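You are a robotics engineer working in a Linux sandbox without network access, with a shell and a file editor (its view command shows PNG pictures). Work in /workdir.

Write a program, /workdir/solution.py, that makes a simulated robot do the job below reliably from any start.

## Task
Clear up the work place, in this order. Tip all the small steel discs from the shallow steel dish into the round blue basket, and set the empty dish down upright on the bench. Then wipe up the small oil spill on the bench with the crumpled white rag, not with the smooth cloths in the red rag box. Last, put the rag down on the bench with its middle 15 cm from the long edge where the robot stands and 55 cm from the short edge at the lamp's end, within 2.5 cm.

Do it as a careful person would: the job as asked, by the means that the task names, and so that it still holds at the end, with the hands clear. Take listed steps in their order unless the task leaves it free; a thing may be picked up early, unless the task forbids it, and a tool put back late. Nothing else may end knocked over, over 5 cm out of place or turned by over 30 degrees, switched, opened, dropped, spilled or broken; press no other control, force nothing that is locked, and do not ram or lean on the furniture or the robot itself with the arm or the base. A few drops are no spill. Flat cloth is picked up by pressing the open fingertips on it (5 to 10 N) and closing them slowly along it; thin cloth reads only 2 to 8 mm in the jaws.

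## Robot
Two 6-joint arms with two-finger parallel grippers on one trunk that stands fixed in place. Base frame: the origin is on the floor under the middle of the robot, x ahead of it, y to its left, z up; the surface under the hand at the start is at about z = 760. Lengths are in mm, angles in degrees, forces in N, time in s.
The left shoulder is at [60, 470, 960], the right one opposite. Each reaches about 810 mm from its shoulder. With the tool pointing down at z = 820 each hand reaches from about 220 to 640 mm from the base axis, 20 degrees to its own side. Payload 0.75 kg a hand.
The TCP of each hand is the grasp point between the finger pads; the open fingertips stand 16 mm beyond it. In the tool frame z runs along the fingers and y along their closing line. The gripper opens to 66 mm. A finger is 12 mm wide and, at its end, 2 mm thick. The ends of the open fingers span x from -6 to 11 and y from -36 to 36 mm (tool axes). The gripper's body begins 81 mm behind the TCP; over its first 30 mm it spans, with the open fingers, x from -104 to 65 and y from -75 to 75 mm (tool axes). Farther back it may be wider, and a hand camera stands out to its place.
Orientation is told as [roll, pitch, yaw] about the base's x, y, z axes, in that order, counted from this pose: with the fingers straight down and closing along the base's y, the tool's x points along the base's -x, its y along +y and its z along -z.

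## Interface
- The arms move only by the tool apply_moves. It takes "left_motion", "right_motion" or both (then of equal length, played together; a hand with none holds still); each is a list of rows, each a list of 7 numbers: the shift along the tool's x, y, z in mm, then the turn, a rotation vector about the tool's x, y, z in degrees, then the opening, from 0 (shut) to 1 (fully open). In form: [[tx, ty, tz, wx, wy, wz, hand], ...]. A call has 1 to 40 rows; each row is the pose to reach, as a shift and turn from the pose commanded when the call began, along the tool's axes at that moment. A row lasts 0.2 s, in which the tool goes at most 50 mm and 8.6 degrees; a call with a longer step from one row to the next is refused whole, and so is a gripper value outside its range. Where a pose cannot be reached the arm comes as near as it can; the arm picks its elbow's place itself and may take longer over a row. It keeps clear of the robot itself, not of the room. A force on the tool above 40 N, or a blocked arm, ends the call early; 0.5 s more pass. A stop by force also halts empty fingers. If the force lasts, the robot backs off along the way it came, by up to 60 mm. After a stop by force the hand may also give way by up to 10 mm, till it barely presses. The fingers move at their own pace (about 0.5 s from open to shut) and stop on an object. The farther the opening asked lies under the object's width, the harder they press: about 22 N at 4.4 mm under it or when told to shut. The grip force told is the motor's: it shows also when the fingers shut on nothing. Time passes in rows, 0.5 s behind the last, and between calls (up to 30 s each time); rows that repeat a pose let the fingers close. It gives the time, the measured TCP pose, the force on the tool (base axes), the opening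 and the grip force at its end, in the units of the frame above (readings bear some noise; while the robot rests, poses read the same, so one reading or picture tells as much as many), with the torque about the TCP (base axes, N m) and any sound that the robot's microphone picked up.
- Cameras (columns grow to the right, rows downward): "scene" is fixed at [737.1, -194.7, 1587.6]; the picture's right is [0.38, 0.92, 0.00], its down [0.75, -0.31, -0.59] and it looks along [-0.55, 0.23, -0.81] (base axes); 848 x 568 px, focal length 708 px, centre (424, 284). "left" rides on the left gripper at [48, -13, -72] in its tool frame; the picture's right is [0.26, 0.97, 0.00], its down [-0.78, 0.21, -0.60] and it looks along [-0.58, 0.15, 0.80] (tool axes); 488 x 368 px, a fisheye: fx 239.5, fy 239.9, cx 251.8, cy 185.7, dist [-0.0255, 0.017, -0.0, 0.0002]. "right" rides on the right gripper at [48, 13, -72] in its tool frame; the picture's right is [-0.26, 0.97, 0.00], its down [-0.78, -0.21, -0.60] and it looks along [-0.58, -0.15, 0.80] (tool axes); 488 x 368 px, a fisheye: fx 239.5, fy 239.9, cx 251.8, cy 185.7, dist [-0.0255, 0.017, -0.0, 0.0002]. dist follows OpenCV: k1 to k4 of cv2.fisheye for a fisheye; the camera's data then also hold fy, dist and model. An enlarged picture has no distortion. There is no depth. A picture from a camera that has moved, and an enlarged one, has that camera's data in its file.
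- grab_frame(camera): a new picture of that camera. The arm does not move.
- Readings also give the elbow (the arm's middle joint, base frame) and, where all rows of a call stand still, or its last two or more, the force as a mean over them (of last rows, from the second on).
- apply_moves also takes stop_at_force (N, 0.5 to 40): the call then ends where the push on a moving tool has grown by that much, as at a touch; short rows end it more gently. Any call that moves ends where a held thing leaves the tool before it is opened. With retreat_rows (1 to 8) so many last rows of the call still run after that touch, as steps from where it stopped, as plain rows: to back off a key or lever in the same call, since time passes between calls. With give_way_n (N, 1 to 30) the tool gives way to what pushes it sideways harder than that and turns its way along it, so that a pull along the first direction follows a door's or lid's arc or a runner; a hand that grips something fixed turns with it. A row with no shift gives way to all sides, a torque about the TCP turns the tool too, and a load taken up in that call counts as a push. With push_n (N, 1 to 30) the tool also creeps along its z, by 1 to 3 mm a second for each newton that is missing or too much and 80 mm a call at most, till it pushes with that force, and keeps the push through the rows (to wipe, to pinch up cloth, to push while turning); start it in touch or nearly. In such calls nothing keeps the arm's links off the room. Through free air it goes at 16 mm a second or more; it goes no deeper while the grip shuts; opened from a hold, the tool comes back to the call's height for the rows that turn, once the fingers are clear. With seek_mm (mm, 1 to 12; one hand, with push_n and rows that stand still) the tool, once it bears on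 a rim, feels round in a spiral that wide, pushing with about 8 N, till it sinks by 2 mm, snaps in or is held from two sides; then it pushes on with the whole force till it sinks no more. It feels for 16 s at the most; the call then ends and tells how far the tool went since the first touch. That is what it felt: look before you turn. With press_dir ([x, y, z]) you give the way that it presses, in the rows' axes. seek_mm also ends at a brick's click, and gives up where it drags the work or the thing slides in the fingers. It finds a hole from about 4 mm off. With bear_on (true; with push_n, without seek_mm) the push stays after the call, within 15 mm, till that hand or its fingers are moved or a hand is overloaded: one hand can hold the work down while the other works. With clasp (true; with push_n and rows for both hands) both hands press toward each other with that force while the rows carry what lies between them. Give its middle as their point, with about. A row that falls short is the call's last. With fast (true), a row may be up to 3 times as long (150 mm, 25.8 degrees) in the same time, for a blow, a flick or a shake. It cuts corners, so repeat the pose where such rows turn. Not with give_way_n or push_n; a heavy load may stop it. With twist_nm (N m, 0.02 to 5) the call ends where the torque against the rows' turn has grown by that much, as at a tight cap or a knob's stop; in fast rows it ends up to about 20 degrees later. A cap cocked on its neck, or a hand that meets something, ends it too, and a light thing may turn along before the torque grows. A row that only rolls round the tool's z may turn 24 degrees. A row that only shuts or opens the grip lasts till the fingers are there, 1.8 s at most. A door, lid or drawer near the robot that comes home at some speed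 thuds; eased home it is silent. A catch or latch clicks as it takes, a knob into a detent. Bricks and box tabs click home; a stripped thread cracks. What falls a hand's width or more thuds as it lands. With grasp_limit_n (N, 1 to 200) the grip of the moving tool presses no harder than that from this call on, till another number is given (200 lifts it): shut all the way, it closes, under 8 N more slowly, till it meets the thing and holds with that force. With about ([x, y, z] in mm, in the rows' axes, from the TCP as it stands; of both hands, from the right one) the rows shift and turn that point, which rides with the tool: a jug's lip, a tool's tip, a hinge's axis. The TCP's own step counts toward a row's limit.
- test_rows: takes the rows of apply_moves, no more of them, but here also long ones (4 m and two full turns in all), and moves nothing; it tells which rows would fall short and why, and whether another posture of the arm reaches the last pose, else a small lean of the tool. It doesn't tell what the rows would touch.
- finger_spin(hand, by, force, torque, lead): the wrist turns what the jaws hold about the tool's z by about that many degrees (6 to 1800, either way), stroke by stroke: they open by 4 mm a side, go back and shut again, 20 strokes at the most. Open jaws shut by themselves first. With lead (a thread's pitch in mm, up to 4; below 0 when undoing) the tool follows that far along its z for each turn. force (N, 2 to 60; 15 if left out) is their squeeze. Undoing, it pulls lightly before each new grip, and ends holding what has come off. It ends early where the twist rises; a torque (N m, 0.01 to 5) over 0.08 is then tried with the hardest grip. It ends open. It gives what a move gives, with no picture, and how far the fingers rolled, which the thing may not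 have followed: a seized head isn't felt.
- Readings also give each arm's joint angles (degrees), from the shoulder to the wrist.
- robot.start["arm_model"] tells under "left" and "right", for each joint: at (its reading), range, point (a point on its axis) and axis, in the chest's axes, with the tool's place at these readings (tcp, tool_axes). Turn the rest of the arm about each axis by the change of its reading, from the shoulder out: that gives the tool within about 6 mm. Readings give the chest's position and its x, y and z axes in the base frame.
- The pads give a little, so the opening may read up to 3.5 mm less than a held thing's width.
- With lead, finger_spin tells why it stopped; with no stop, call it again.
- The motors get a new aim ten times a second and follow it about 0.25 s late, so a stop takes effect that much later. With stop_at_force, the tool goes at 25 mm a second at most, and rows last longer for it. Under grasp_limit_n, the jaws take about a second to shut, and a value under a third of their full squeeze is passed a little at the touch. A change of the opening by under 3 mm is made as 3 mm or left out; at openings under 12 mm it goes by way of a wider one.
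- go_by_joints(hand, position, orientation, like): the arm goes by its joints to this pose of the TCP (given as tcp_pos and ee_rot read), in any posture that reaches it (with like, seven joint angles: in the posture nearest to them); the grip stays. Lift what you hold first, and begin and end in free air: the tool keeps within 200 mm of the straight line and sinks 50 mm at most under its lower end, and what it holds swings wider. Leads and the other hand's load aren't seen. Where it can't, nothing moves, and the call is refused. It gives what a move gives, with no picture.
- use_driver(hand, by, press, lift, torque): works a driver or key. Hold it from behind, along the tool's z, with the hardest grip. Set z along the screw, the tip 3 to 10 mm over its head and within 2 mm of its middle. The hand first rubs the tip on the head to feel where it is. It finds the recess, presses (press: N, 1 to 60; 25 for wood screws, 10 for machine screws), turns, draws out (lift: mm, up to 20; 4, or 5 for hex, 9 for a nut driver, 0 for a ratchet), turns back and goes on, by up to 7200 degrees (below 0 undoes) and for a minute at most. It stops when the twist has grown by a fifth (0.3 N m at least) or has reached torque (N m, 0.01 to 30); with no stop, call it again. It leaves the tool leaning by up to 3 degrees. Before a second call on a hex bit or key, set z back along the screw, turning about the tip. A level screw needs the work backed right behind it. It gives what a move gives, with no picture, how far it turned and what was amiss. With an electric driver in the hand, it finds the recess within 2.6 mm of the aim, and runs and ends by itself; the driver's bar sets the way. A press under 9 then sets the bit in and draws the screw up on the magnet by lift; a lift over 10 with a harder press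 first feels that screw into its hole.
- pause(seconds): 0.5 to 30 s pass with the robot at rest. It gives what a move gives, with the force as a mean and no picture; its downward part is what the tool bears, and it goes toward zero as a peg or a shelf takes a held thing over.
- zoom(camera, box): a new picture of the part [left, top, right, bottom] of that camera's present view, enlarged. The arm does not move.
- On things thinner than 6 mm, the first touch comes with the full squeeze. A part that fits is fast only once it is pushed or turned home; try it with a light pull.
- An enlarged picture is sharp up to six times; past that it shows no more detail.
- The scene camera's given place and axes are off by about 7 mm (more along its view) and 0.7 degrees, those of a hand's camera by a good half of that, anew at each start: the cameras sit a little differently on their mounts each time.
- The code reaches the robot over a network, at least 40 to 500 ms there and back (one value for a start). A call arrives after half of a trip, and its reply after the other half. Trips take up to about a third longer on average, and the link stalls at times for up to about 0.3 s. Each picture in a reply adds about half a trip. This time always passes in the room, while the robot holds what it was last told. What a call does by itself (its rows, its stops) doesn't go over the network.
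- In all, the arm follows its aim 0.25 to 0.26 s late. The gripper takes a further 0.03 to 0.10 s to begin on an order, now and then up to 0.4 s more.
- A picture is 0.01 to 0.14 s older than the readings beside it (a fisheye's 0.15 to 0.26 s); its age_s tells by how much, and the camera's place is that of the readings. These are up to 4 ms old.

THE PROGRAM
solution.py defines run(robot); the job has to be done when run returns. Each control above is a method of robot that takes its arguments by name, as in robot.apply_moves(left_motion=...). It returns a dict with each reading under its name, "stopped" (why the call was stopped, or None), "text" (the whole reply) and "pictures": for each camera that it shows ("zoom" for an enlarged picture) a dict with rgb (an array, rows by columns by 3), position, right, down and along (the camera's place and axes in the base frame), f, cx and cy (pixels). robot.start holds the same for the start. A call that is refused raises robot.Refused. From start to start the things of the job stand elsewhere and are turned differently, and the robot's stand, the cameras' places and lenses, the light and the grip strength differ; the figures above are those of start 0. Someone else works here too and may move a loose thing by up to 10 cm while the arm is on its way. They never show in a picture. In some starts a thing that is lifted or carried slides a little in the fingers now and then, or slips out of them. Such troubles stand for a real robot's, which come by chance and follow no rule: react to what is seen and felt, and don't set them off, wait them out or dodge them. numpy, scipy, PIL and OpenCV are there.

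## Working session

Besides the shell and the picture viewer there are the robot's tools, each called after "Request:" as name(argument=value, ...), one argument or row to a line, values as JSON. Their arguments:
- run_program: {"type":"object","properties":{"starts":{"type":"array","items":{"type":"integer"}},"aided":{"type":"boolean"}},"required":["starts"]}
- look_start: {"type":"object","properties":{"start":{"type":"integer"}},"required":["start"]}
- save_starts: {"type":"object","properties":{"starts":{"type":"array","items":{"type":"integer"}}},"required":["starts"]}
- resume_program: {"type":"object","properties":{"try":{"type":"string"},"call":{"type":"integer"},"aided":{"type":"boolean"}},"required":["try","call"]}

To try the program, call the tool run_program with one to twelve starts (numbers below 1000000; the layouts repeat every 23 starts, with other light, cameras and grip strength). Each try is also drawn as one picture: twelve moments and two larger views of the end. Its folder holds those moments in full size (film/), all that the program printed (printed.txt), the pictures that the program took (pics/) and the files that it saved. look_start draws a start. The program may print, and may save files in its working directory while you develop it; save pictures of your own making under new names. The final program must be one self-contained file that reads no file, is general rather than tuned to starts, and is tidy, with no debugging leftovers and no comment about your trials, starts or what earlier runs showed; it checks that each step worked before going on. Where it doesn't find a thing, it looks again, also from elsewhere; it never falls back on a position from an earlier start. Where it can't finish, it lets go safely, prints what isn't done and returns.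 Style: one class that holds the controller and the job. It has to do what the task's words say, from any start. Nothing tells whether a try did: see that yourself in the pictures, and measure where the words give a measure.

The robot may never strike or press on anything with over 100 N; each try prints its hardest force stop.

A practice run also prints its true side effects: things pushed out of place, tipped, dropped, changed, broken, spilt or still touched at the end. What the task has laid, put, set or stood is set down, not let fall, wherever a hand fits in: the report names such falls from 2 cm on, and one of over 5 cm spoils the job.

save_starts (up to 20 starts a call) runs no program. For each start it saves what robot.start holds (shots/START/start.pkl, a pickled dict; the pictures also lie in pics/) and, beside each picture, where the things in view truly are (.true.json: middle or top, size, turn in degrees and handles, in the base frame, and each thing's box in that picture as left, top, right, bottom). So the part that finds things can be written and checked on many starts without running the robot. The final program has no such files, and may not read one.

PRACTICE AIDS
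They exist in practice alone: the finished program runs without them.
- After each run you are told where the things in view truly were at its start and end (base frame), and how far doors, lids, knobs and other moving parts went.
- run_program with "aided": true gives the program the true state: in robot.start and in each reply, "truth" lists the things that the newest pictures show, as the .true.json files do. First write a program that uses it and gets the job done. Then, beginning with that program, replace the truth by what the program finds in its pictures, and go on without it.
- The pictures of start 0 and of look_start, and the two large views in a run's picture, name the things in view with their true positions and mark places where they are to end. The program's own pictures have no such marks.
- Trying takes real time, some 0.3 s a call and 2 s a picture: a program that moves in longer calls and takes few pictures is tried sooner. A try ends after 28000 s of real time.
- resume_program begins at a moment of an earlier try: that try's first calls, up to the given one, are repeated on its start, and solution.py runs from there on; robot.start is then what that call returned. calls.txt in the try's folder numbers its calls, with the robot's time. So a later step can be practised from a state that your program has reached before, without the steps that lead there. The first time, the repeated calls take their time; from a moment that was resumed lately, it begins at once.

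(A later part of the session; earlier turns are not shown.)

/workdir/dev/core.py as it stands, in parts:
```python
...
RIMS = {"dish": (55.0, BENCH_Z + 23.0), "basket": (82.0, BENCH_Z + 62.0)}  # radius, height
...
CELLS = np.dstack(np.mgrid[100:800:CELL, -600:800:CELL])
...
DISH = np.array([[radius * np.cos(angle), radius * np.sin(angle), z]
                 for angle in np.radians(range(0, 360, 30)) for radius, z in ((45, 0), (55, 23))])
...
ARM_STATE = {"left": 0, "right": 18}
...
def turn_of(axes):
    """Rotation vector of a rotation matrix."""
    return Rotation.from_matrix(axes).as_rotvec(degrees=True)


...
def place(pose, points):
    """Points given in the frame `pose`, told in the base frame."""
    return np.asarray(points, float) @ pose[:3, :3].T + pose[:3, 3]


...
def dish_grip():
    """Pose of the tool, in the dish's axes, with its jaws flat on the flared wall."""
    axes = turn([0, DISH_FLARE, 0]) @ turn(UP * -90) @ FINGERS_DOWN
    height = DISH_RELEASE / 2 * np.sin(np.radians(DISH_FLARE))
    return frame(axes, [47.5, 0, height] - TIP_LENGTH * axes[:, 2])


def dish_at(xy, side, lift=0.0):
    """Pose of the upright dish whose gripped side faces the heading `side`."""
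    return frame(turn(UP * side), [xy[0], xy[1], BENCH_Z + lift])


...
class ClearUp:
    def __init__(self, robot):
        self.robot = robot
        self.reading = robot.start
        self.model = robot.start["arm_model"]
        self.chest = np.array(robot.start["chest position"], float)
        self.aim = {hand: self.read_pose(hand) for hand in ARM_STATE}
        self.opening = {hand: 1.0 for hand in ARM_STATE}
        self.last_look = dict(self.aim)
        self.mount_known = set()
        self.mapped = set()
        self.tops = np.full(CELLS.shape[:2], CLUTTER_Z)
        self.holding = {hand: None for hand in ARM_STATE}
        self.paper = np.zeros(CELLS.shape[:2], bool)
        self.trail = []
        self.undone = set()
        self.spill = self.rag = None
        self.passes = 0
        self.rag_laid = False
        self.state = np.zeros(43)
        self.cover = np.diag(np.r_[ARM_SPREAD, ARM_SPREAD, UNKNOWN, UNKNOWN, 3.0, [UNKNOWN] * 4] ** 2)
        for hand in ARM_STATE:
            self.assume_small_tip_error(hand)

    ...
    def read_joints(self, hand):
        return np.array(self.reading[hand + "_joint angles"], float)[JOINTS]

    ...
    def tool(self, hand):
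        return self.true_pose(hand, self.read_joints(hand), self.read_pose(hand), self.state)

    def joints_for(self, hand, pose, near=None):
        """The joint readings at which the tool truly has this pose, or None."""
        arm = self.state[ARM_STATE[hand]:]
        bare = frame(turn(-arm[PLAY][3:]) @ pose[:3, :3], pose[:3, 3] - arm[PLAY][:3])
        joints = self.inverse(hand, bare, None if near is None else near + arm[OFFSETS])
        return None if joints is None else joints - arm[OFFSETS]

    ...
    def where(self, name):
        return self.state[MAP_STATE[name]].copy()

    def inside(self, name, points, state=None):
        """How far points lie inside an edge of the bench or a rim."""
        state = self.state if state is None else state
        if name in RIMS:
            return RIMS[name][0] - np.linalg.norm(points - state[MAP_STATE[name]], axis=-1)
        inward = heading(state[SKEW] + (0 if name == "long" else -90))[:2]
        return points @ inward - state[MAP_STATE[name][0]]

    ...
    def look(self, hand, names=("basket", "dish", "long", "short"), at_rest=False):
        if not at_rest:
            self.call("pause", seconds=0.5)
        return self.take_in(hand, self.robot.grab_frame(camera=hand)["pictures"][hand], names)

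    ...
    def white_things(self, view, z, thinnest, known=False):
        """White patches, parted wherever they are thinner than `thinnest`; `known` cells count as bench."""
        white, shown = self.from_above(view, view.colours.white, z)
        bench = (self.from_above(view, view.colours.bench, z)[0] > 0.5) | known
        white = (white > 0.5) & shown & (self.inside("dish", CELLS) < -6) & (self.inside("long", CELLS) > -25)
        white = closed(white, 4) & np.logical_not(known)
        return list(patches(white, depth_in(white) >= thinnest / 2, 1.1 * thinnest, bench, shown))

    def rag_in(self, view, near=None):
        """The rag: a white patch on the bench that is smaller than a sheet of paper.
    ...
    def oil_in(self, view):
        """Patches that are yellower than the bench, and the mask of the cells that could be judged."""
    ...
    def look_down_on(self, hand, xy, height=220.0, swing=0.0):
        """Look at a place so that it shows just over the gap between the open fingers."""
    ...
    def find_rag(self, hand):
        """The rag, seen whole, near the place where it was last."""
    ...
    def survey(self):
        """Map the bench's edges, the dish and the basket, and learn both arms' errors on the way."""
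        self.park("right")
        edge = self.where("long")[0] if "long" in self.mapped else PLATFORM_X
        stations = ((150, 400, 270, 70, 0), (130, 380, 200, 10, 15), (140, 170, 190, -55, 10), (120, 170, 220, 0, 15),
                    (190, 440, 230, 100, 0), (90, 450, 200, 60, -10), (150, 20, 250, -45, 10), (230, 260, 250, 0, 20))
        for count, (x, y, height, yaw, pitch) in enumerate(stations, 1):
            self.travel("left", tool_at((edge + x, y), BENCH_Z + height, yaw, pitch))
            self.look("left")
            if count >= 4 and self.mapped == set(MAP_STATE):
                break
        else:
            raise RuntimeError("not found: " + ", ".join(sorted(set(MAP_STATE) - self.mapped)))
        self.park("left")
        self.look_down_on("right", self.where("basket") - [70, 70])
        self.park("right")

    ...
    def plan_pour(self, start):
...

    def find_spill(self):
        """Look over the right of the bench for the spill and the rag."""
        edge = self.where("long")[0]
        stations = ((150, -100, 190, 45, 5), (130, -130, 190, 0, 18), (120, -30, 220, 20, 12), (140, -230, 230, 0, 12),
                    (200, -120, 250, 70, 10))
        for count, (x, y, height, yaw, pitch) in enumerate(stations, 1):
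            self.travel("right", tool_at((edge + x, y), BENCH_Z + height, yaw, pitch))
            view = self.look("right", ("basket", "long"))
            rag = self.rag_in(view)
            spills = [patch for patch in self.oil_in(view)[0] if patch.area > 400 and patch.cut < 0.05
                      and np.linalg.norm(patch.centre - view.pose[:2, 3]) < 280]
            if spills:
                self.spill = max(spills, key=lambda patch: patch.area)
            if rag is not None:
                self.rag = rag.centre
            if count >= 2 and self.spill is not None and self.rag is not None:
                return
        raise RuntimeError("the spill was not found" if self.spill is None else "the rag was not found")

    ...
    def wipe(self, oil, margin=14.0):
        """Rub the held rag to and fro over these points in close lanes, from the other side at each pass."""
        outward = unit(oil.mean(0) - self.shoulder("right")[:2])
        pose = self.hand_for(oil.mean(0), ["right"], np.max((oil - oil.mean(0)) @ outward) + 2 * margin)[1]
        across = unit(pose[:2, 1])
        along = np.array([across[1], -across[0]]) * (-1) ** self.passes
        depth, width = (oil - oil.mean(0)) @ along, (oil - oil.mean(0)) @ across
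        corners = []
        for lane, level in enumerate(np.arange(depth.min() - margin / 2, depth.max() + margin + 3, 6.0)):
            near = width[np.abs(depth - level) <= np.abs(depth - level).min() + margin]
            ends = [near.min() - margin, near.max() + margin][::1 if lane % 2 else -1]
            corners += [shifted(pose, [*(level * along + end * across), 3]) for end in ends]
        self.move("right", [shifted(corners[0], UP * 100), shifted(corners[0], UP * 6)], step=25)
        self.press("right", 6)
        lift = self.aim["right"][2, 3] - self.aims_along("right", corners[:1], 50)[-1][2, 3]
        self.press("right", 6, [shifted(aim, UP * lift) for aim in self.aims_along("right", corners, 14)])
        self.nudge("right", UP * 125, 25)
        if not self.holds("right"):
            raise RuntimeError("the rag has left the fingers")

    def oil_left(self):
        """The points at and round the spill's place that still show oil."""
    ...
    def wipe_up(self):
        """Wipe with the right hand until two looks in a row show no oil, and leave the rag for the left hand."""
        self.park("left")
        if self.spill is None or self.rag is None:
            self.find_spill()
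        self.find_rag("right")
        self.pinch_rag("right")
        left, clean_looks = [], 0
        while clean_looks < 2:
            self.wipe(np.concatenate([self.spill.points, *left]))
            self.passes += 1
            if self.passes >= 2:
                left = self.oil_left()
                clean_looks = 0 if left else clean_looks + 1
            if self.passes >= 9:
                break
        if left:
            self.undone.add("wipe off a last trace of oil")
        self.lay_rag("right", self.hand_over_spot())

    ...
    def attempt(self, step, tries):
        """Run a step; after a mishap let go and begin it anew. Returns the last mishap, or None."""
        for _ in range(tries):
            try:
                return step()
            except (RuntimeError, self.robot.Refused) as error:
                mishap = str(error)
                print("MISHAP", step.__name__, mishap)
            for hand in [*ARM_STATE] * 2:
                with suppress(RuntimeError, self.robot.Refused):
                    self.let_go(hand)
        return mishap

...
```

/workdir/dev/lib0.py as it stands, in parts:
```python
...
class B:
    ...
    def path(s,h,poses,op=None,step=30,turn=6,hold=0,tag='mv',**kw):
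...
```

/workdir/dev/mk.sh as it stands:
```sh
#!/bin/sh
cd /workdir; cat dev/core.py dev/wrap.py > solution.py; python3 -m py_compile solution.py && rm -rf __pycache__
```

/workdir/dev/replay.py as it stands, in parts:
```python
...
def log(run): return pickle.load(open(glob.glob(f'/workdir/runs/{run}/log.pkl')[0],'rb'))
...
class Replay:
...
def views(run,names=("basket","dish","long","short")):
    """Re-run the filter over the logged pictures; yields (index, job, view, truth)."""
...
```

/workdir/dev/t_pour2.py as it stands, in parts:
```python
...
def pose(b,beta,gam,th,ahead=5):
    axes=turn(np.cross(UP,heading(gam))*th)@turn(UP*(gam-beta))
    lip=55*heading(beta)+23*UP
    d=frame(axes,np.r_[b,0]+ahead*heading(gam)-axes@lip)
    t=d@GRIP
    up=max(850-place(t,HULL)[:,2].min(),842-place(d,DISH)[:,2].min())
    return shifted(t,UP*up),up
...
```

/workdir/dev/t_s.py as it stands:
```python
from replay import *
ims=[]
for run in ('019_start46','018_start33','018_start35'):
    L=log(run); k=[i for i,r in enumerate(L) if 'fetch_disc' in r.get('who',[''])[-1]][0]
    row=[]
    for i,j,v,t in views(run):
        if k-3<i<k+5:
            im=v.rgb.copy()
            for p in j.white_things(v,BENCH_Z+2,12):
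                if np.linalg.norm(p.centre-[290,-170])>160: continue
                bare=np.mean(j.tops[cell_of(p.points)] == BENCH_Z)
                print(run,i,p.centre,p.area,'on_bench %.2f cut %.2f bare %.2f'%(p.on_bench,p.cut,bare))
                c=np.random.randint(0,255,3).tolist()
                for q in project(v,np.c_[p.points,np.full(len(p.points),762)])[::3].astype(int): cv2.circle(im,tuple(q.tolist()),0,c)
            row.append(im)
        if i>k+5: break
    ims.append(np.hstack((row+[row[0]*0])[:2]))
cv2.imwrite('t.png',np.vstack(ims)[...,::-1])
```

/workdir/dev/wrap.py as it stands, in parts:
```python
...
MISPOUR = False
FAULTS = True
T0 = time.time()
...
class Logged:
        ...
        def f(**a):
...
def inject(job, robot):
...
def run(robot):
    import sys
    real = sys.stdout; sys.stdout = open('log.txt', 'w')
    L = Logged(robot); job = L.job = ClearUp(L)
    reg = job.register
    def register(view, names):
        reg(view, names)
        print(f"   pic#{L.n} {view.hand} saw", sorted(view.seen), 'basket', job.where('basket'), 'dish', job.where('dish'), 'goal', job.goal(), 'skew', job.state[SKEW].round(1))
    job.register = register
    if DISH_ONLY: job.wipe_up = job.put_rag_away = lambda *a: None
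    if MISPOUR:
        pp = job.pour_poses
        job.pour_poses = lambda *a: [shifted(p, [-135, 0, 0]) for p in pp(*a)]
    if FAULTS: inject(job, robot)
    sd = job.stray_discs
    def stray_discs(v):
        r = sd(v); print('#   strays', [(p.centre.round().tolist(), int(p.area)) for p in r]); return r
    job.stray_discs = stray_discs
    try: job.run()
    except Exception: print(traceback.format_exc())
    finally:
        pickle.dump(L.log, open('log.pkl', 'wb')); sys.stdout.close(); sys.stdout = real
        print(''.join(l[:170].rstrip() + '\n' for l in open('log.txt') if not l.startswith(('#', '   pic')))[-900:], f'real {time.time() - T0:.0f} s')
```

```bash
cd /workdir/dev && cat > t_p5.py <<'EOF'
from replay import *
for run in ('021_start110','020_start58','021_start111','021_start108'):
    L=log(run); j=ClearUp(Replay(L)); pl=j.play; pp=j.plan_pour; po=j.pour_poses; last=[]
    def pour_poses(*a): last[:]=a; return po(*a)
    j.pour_poses=pour_poses
    k=[i for i,r in enumerate(L) if r.get('who',[''])[0]=='pour' and r['call']=='apply_moves'][0]
    j.state=L[k-1]['state']; j.reading=L[k-1]
    side=np.degrees(np.arctan2(*(j.tool('left')@np.linalg.inv(dish_grip()))[1::-1,0]))
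    P=j.plan_pour(dish_at(j.where('dish'),side,105)@dish_grip())
    j.reading=L[k]; T=j.tool('left'); q=j.joints_for('left',P[3],j.read_joints('left'))
    print(run,last,'miss',T[:3,3]-P[3][:3,3],turn_of(T[:3,:3]@P[3][:3,:3].T),'joints',j.read_joints('left'),'want',q,L[k]['left_contact_force'])
    print('   ',[l for l in L[k]['text'].split('\n') if l and not l.startswith(('left_','right_','chest','time_s'))], 'dish',place(P[3]@np.linalg.inv(dish_grip()),DISH)[:,2].min()-822)
    print('   ',np.array([j.joints_for('left',p,q) for p in P[::4]]).round().tolist())
EOF
python3 t_p5.py
```

```text
021_start110 [-135, 60] miss [ -3.    1.3 -25.9] [ 2.4  1.8 -0.4] joints [ 42.9  46.1  54.9  24.4  58.9 149.3] want [ 42.7  43.4  55.9  25.1  57.8 148.8] [17.9, -16.2, -0.2]
    ["left joints allow a turn about the tool's z of: [320.0, -20.0]"] dish 22.0
    [[47.0, 47.0, 49.0, 10.0, 63.0, 158.0], [41.0, 43.0, 58.0, 31.0, 57.0, 145.0], [35.0, 42.0, 64.0, 53.0, 57.0, 130.0], [29.0, 44.0, 68.0, 72.0, 63.0, 118.0], [25.0, 49.0, 69.0, 88.0, 72.0, 110.0], [22.0, 55.0, 67.0, 101.0, 83.0, 107.0]]
020_start58 [-135, 60] miss [ -3.    2.  -20.5] [ 1.9  1.3 -0.4] joints [ 44.4  44.3  57.7  21.9  55.2 147.1] want [ 44.2  42.5  57.8  22.5  54.7 146.9] [12.9, -12.1, 0.7]
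    ["left joints allow a turn about the tool's z of: [320.0, -20.0]"] dish 22.0
    [[49.0, 46.0, 51.0, 7.0, 59.0, 156.0], [43.0, 42.0, 60.0, 28.0, 54.0, 143.0], [36.0, 41.0, 66.0, 50.0, 55.0, 128.0], [31.0, 44.0, 69.0, 69.0, 61.0, 116.0], [26.0, 49.0, 69.0, 85.0, 71.0, 109.0], [23.0, 55.0, 67.0, 97.0, 81.0, 107.0]]
021_start111 [-135, 40] miss [-1.8  2.4 -5.7] [ 0.9  0.3 -0. ] joints [ 39.1  29.5  81.7  31.8  59.2 116.4] want [ 39.   29.3  81.1  32.5  59.3 116.1] [-12.7, 9.8, -0.9]
    ["left joints allow a turn about the tool's z of: [290.0, -60.0]"] dish 22.0
    [[44.0, 28.0, 83.0, 18.0, 53.0, 125.0], [37.0, 30.0, 80.0, 37.0, 62.0, 114.0], [31.0, 35.0, 77.0, 51.0, 72.0, 107.0], [25.0, 42.0, 72.0, 64.0, 83.0, 104.0], [21.0, 50.0, 66.0, 75.0, 94.0, 105.0], [18.0, 58.0, 60.0, 87.0, 103.0, 110.0]]
021_start108 [-135, 40] miss [ 0.5  0.1 -4.1] [ 0.7 -0.2 -0.3] joints [ 48.5  28.7  82.7  29.1  53.7 126.3] want [ 48.4  28.2  82.9  29.8  53.6 126.1] [1.9, -1.2, 4.1]
    ["left joints allow a turn about the tool's z of: [300.0, -50.0]"] dish 22.0
    [[54.0, 28.0, 83.0, 14.0, 50.0, 137.0], [47.0, 29.0, 83.0, 35.0, 55.0, 123.0], [40.0, 32.0, 82.0, 52.0, 64.0, 112.0], [34.0, 37.0, 80.0, 65.0, 75.0, 106.0], [29.0, 44.0, 77.0, 77.0, 86.0, 104.0], [26.0, 52.0, 72.0, 88.0, 97.0, 106.0]]
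```

```bash
cd /workdir/dev && grep -n "strays \[(" ../runs/02[01]_start*/log.txt | cut -c1-150; sed -i "s/('019_start46','018_start33','018_start35')/('021_start113',)/; s/\[290,-170\])>160/[300,0])>260/; s/k-3<i<k+5/k-3<i<k+5 and v.hand/" t_s.py; grep -B3 -A6 "strays \[(" ../runs/021_start113/log.txt | cut -c1-130;  python3 t_s.py
```

```text
../runs/021_start113/log.txt:62:#   strays [([453.0, 525.0], 1040)]
#   strays []
#66  97.8 [ 158] travel<look_down_on      l true [308.9 329.3 972.1] read [308.7, 333.7, 972.0] F [12. -8.  1.] w 66.0 0.0  
   pic#68 left saw ['dish', 'long'] basket [437.2  87.1] dish [413.2 474.7] goal [343.5 314.3] skew -0.8
#   strays [([453.0, 525.0], 1040)]
#69 100.1 [ 163] travel<park              r true [ 301.6 -329.  1043.1] read [306.3, -338.0, 1046.0] F [ 7.  3. -1.] w 66.0 0.0  
#70 101.7 [ 164] travel<fetch_disc        l true [447.8 522.5 902. ] read [445.9, 527.6, 903.6] F [-13.  -3.   1.] w 66.0 0.1  
#71 103.1 [ 165] fetch_disc<<genexpr>     l true [452.3 523.8 850.4] read [450.6, 529.0, 852.1] F [ 3. -1.  6.] w 66.0 0.0  
   pic#73 left saw [] basket [437.2  87.1] dish [413.2 474.7] goal [343.5 314.3] skew -0.8
#   strays []
#74 105.5 [ 169] nudge<rise               l true [445.8 523.4 864.1] read [444.9, 528.2, 866.1] F [ 0. -1. -9.] w 66.0 0.1  
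```

View /workdir/dev/t.png

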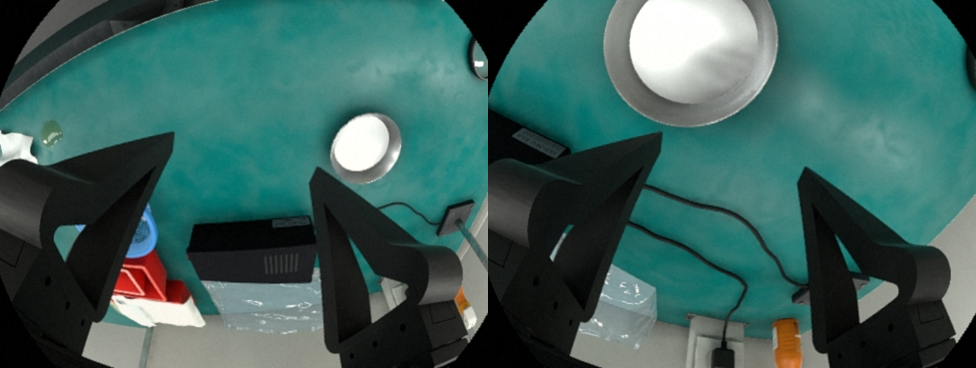

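```bash
cd /workdir && python3 - <<'EOF'
p='dev/core.py'; s=open(p).read()
def rep(a,b,n=1):
    global s
    assert s.count(a)==n,(a,s.count(a))
    s=s.replace(a,b)
rep('''        white = (white > 0.5) & shown & (self.inside("dish", CELLS) < -6) & (self.inside("long", CELLS) > -25)
''','''        at_rim = CELLS + (view.pose[:2, 3] - CELLS) * (RIMS["dish"][1] - z) / (view.pose[2, 3] - z)
        beside_dish = np.maximum(self.inside("dish", CELLS), self.inside("dish", at_rim)) < -6
        white = (white > 0.5) & shown & beside_dish & (self.inside("long", CELLS) > -25)
''')
rep('''        self.look_down_on("right", self.where("basket") - [70, 70])
''','''        self.note_spill_and_rag(self.look_down_on("right", self.where("basket") - [70, 70]))
''')
rep('''    def find_spill(self):
''','''    def note_spill_and_rag(self, view):
        """Keep the places of the spill and the rag where a picture shows them whole."""
        spills = [patch for patch in self.oil_in(view)[0] if patch.area > 400 and patch.cut < 0.05
                  and np.linalg.norm(patch.centre - view.pose[:2, 3]) < 280]
        if spills:
            self.spill = max(spills, key=lambda patch: patch.area)
        rag = self.rag_in(view)
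        if rag is not None:
            self.rag = rag.centre

    def find_spill(self):
''')
rep('''            view = self.look("right", ("basket", "long"))
            rag = self.rag_in(view)
            spills = [patch for patch in self.oil_in(view)[0] if patch.area > 400 and patch.cut < 0.05
                      and np.linalg.norm(patch.centre - view.pose[:2, 3]) < 280]
            if spills:
                self.spill = max(spills, key=lambda patch: patch.area)
            if rag is not None:
                self.rag = rag.centre
''','''            self.note_spill_and_rag(self.look("right", ("basket", "long")))
''')
rep('''        if self.spill is None or self.rag is None:
            self.find_spill()
        self.find_rag("right")
''','''        if not self.passes:
            self.find_spill()
        self.find_rag("right")
''')
rep('''            self.wipe(np.concatenate([self.spill.points, *left]))
            self.passes += 1
''','''            self.passes += 1
            self.wipe(np.concatenate([self.spill.points, *left]))
''')
rep('* (-1) ** self.passes','* (1 if self.passes % 2 else -1)')
rep('''            except (RuntimeError, self.robot.Refused) as error:
                mishap = str(error)
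                print("MISHAP", step.__name__, mishap)
            for hand in [*ARM_STATE] * 2:
                with suppress(RuntimeError, self.robot.Refused):
''','''            except self.mishaps as error:
                mishap = str(error) or type(error).__name__
            for hand in [*ARM_STATE] * 2:
                with suppress(*self.mishaps):
''')
rep('''        self.reading = robot.start
''','''        self.mishaps = (RuntimeError, ValueError, IndexError, cv2.error, robot.Refused)
        self.reading = robot.start
''')
open(p,'w').write(s)
p='dev/wrap.py'; s=open(p).read()
s=s.replace("FAULTS = True","FAULTS = False")
s=s.replace("    if FAULTS: inject(job, robot)\n","""    if FAULTS: inject(job, robot)
    def noisy(f):
        def g():
            try: return f()
            except Exception as e: print('MISHAP', f.__name__, type(e).__name__, e); raise
        return g
    for n in ('survey', 'empty_dish', 'gather_discs', 'wipe_up', 'put_rag_away'): setattr(job, n, noisy(getattr(job, n)))
""")
open(p,'w').write(s)
EOF
awk 'length>120{print FILENAME": "FNR": "length}' dev/core.py; python3 -m pyflakes dev/core.py 2>&1 | head
cd dev; cat > t_n.py <<'EOF'
from replay import *
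import os
for d in sorted(glob.glob('/workdir/runs/021_start*')):
    run=os.path.basename(d)
    for i,j,v,T in views(run):
        if i==0: j.rag_in(v)
        if i>0 and v.hand=='right':
            j.note_spill_and_rag(v); o=np.round((j.where('basket')-[445,40])/50)*50
            print(run,i,j.spill and (j.spill.centre-o,j.spill.area),None if j.rag is None else j.rag-o); break
EOF
python3 t_n.py
```

```text
python3.13: No module named pyflakes
021_start108 17 (array([288.6, -50.1]), np.float64(2112.0)) None
021_start109 17 (array([288.9, -50.3]), np.float64(2108.0)) None
021_start110 17 (array([285.5, -48.4]), np.float64(2116.0)) None
021_start111 17 (array([286.4, -52.4]), np.float64(2160.0)) None
021_start112 17 (array([289.8, -52.1]), np.float64(2112.0)) None
021_start113 17 (array([286.8, -49.7]), np.float64(2068.0)) None
021_start114 17 (array([287. , -53.5]), np.float64(2164.0)) None
021_start115 17 (array([286.1, -50.2]), np.float64(2136.0)) None
021_start93 17 (array([289.8, -49.7]), np.float64(2096.0)) None
021_start95 17 (array([285.8, -49. ]), np.float64(2140.0)) None
021_start96 17 (array([286.8, -50.4]), np.float64(2164.0)) None
021_start98 17 (array([290.5, -52. ]), np.float64(2160.0)) None
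```

```bash
cd /workdir && python3 - <<'EOF'
import ast,re
src=open('dev/core.py').read(); t=ast.parse(src)
names=[n.name for n in ast.walk(t) if isinstance(n,(ast.FunctionDef,ast.ClassDef))]
names+=[x.id for n in t.body if isinstance(n,ast.Assign) for tg in n.targets for x in ast.walk(tg) if isinstance(x,ast.Name)]
names+=re.findall(r'self\.(\w+) =',src)
print('used once:',[n for n in set(names) if len(re.findall(r'\b'+n+r'\b',src))<2])
print([l for l in src.split('\n') if 'print(' in l or 'open(' in l or 'truth' in l])
EOF
sed -n 1,52p dev/core.py; sed -n '/# The rag$/,$p' dev/core.py | sed -n '1,30p;75,200p'
```

```text
used once: ['__init__']
['                print(f"Could not {what}: {mishap}.")', '            print("Not done: " + "; ".join(sorted(self.undone)) + ".")']
"""Clear up the work place: tip the discs into the basket, wipe up the oil, lay the rag down.

The arms' readings are off by some degrees, so every picture also refines a filter that holds
the joint offsets, the camera mounts and the places of the bench's edges, the basket and the
dish. All poses below are true poses in that map; they become commands only when an arm moves.
Lengths are in mm, angles in degrees.
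"""
from contextlib import suppress
from types import SimpleNamespace

import cv2
import numpy as np
from scipy.ndimage import map_coordinates
from scipy.spatial.transform import Rotation

UP = np.array([0.0, 0.0, 1.0])
FINGERS_DOWN = np.diag([-1.0, 1.0, -1.0])
FULL_OPENING = 66.0
TIP_LENGTH = 16.0                       # fingertips beyond the TCP
TIP_CORNER = np.array([7.3, 34.0, 16.0])  # corner of an open fingertip, as the hand camera sees it
JOINTS = [0, 1, 3, 4, 5, 6]             # the readings that belong to real joints

BENCH_Z = 760.0
RIMS = {"dish": (55.0, BENCH_Z + 23.0), "basket": (82.0, BENCH_Z + 62.0)}  # radius, height
FLAT_Z, CLUTTER_Z = BENCH_Z + 20.0, BENCH_Z + 70.0   # tops of cloth and paper, and of the other things
PLATFORM_X, PLATFORM_Z = 200.0, 848.0     # front and top of the robot's own platform
GOAL = (145.0, 545.0)                     # the rag's place, counted from where the bench's green ends
LARGEST_RAG = 24000.0                     # square millimetres
CELL = 2.0
CELLS = np.dstack(np.mgrid[100:800:CELL, -600:800:CELL])

# Outlines of the hand (body, bracket, camera, wrist), its open fingers and the dish, in their own axes.
HAND = np.array([[x, y, z] for xs, ys, zs in (((-35, 35), (-75, 0, 75), (-81,)),
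                                              ((-104, -70), (-25, 25), (-81, -111)),
                                              ((50, 78), (-35, 10), (-60, -95)),
                                              ((-40, 40), (-40, 40), (-205,)))
                 for x in xs for y in ys for z in zs], float)
FINGERS = np.array([[x, y, z] for xs, ys, z in (((-18, 33), (-68, 68), -42), ((0,), (-50, 50), -12))
                    for x in xs for y in ys], float)
DISH = np.array([[radius * np.cos(angle), radius * np.sin(angle), z]
                 for angle in np.radians(range(0, 360, 30)) for radius, z in ((45, 0), (55, 23))])
DISH_FLARE = 25.0
DISH_OPENING, DISH_RELEASE = 44.0, 28.0   # the jaws' gap on coming over the wall, and next to the grip
LOW_CARRY, HIGH_CARRY = 28.0, 105.0       # the dish's height over bare bench, and over the things on it
DISC_RADIUS = 10.0
DISC_OPENING = 36.0

# Layout of the filter's state. Each arm has joint offsets, a camera mount error and some play.
ARM_STATE = {"left": 0, "right": 18}
OFFSETS, MOUNT, PLAY = np.arange(6), np.arange(6, 12), np.arange(12, 18)
MAP_STATE = {"long": [36], "short": [37], "basket": [39, 40], "dish": [41, 42]}
SKEW = 38
    # The rag

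    def note_spill_and_rag(self, view):
        """Keep the places of the spill and the rag where a picture shows them whole."""
        spills = [patch for patch in self.oil_in(view)[0] if patch.area > 400 and patch.cut < 0.05
                  and np.linalg.norm(patch.centre - view.pose[:2, 3]) < 280]
        if spills:
            self.spill = max(spills, key=lambda patch: patch.area)
        rag = self.rag_in(view)
        if rag is not None:
            self.rag = rag.centre

    def find_spill(self):
        """Look over the right of the bench for the spill and the rag."""
        edge = self.where("long")[0]
        stations = ((150, -100, 190, 45, 5), (130, -130, 190, 0, 18), (120, -30, 220, 20, 12), (140, -230, 230, 0, 12),
                    (200, -120, 250, 70, 10))
        for count, (x, y, height, yaw, pitch) in enumerate(stations, 1):
            self.travel("right", tool_at((edge + x, y), BENCH_Z + height, yaw, pitch))
            self.note_spill_and_rag(self.look("right", ("basket", "long")))
            if count >= 2 and self.spill is not None and self.rag is not None:
                return
        raise RuntimeError("the spill was not found" if self.spill is None else "the rag was not found")

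    def pinch_rag(self, hand):
        """Press the open fingertips on the rag's middle, close them slowly and lift."""
        for least in (0.7, 0.45, 0.2):
            pose = self.hand_for(self.rag, [hand])[1]
            self.move(hand, [shifted(pose, UP * 54)], step=35)
            view = self.look(hand)
            raise RuntimeError("the rag has left the fingers")

    def oil_left(self):
        """The points at and round the spill's place that still show oil."""
        for offset in ((25, -115), (-10, -130), (60, -100)):
            self.move("right", [tool_at(self.spill.centre + offset, BENCH_Z + 135)])
            found, shown = self.oil_in(self.close_view("right", self.spill.centre))
            if shown[cell_of(self.spill.points)].mean() > 0.95:
                return [patch.points for patch in found
                        if patch.cut < 0.1 and np.linalg.norm(patch.centre - self.spill.centre) < 70]
        raise RuntimeError("the wiped place could not be seen")

    def hand_over_spot(self):
        """A free place for the rag that both arms reach."""
        return self.free_spot([self.where("long")[0] + 85, 0], 75, self.inside("dish", CELLS) < -80)

    def wipe_up(self):
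        """Wipe with the right hand until two looks in a row show no oil, and leave the rag for the left hand."""
        self.park("left")
        if not self.passes:
            self.find_spill()
        self.find_rag("right")
        self.pinch_rag("right")
        left, clean_looks = [], 0
        while clean_looks < 2:
            self.passes += 1
            self.wipe(np.concatenate([self.spill.points, *left]))
            if self.passes >= 2:
                left = self.oil_left()
                clean_looks = 0 if left else clean_looks + 1
            if self.passes >= 9:
                break
        if left:
            self.undone.add("wipe off a last trace of oil")
        self.lay_rag("right", self.hand_over_spot())

    def put_rag_away(self):
        """Lay the rag on its place, anew if it is seen to lie off it."""
        for allowed in (12, 12, 14, 16, 20):
            hand = self.hand_for(self.rag)[0]
            self.park("right" if hand == "left" else "left")
            miss = self.find_rag(hand).centre - self.goal()
            if self.rag_laid and np.linalg.norm(miss) < allowed:
                return
            self.pinch_rag(hand)
            self.lay_rag(hand, self.goal() if hand == "left" else self.hand_over_spot())
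        raise RuntimeError("the rag does not stay on its place")

    # The job

    def let_go(self, hand):
        """Set down what a hand still holds, note where it lost a thing, and lift the open hand clear."""
        thing, self.holding[hand] = self.holding[hand], None
        tool = self.tool(hand)
        if thing == "dish":
            self.trail.append(place(tool, np.linalg.inv(dish_grip())[:3, 3])[:2])
            if self.holds(hand):
                self.set_dish_down(self.free_spot(self.where("dish"), 70))
            else:
                self.relocate("dish", self.trail[-1])
        elif thing == "rag":
            self.rag = tool[:2, 3]
            if self.holds(hand):
                self.lay_rag(hand, self.free_spot(self.rag, 70))
        elif thing == "disc" and self.holds(hand):
            self.lay_disc_in(hand)
        elif self.holds(hand):
            for _ in range(3):
                self.press(hand, 2)
            self.set_jaws(hand, DISH_OPENING / FULL_OPENING)
        self.rise(hand, 135)
        if self.opening[hand] < 1:
            self.set_jaws(hand, 1, 1)

    def attempt(self, step, tries):
        """Run a step; after a mishap let go and begin it anew. Returns the last mishap, or None."""
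        for _ in range(tries):
            try:
                return step()
            except self.mishaps as error:
                mishap = str(error) or type(error).__name__
            for hand in [*ARM_STATE] * 2:
                with suppress(*self.mishaps):
                    self.let_go(hand)
        return mishap

    def run(self):
        for hand in ARM_STATE:
            self.rag_in(self.take_in(hand, self.robot.start["pictures"][hand], ("basket", "dish", "long")))
        steps = ((self.survey, 2, "look over the bench"),
                 (self.empty_dish, 5, "empty the dish into the basket and set it down"),
                 (self.gather_discs, 5, "make sure that no disc lies beside the basket"),
                 (self.wipe_up, 6, "wipe up the oil"),
                 (self.put_rag_away, 6, "put the rag on its place"))
        for index, (step, tries, what) in enumerate(steps):
            mishap = self.attempt(step, tries)
            if mishap:
                print(f"Could not {what}: {mishap}.")
                self.undone.add(what)
            if mishap and step != self.gather_discs:
                self.undone.update(later for *_, later in steps[index:])
                break
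        for hand in ARM_STATE:
            self.attempt(lambda: self.park(hand), 2)
        if self.undone:
            print("Not done: " + "; ".join(sorted(self.undone)) + ".")


def run(robot):
    ClearUp(robot).run()
```

```bash
cd /workdir && python3 - <<'EOF'
p='dev/core.py'; s=open(p).read()
def rep(a,b,n=1):
    global s
    assert s.count(a)==n,(a,s.count(a))
    s=s.replace(a,b)
rep('''        left, clean_looks = [], 0
        while clean_looks < 2:
            self.passes += 1
            self.wipe(np.concatenate([self.spill.points, *left]))
            if self.passes >= 2:
                left = self.oil_left()
                clean_looks = 0 if left else clean_looks + 1
            if self.passes >= 9:
                break
        if left:
''','''        traces, clean_looks = [], 0
        while clean_looks < 2:
            self.passes += 1
            self.wipe(np.concatenate([self.spill.points, *traces]))
            if self.passes >= 2:
                traces = self.oil_traces()
                clean_looks = 0 if traces else clean_looks + 1
            if self.passes >= MOST_PASSES:
                break
        if traces:
''')
rep('def oil_left(self):','def oil_traces(self):')
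a=s.index('UP = np.array'); b=s.index('# Outlines of the hand')
s=s[:a]+'''UP = np.array([0.0, 0.0, 1.0])
FINGERS_DOWN = np.diag([-1.0, 1.0, -1.0])
FULL_OPENING = 66.0
TIP_LENGTH = 16.0                           # fingertips beyond the TCP
TIP_CORNER = np.array([7.3, 34.0, 16.0])    # corner of an open fingertip, as the hand camera sees it
JOINTS = [0, 1, 3, 4, 5, 6]                 # the readings that belong to real joints

BENCH_Z = 760.0
FLAT_Z = BENCH_Z + 20.0                     # top of cloth and paper
CLUTTER_Z = BENCH_Z + 70.0                  # top of the other things on the bench
PLATFORM_X, PLATFORM_Z = 200.0, 848.0       # front and top of the robot's own platform
GOAL = (145.0, 545.0)                       # the rag's place, counted from where the bench's green ends
LARGEST_RAG = 24000.0                       # square millimetres
MOST_PASSES = 9                             # of the rag over the spill
CELL = 2.0                                  # grid of the map
CELLS = np.dstack(np.mgrid[100:800:CELL, -600:800:CELL])
RIMS = {"dish": (55.0, BENCH_Z + 23.0), "basket": (82.0, BENCH_Z + 62.0)}    # radius, height

'''+s[b:]
rep('''DISH_FLARE = 25.0
DISH_OPENING, DISH_RELEASE = 44.0, 28.0   # the jaws' gap on coming over the wall, and next to the grip
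LOW_CARRY, HIGH_CARRY = 28.0, 105.0       # the dish's height over bare bench, and over the things on it
''','''DISH_FLARE = 25.0                           # lean of its wall
DISH_OPENING, DISH_RELEASE = 44.0, 28.0     # the jaws' gap on coming over the wall, and just before and after the grip
LOW_CARRY, HIGH_CARRY = 28.0, 105.0         # the dish's height over bare bench, and over the things on it
''')
open(p,'w').write(s)
EOF
awk 'length>120{print FILENAME": "FNR": "length}' dev/core.py; cp dev/core.py solution.py; python3 -c "import solution; print('ok')"; rm -rf __pycache__; md5sum solution.py
```

```text
ok
a27f82b70effbeba77614e68c0e05892  solution.py
```

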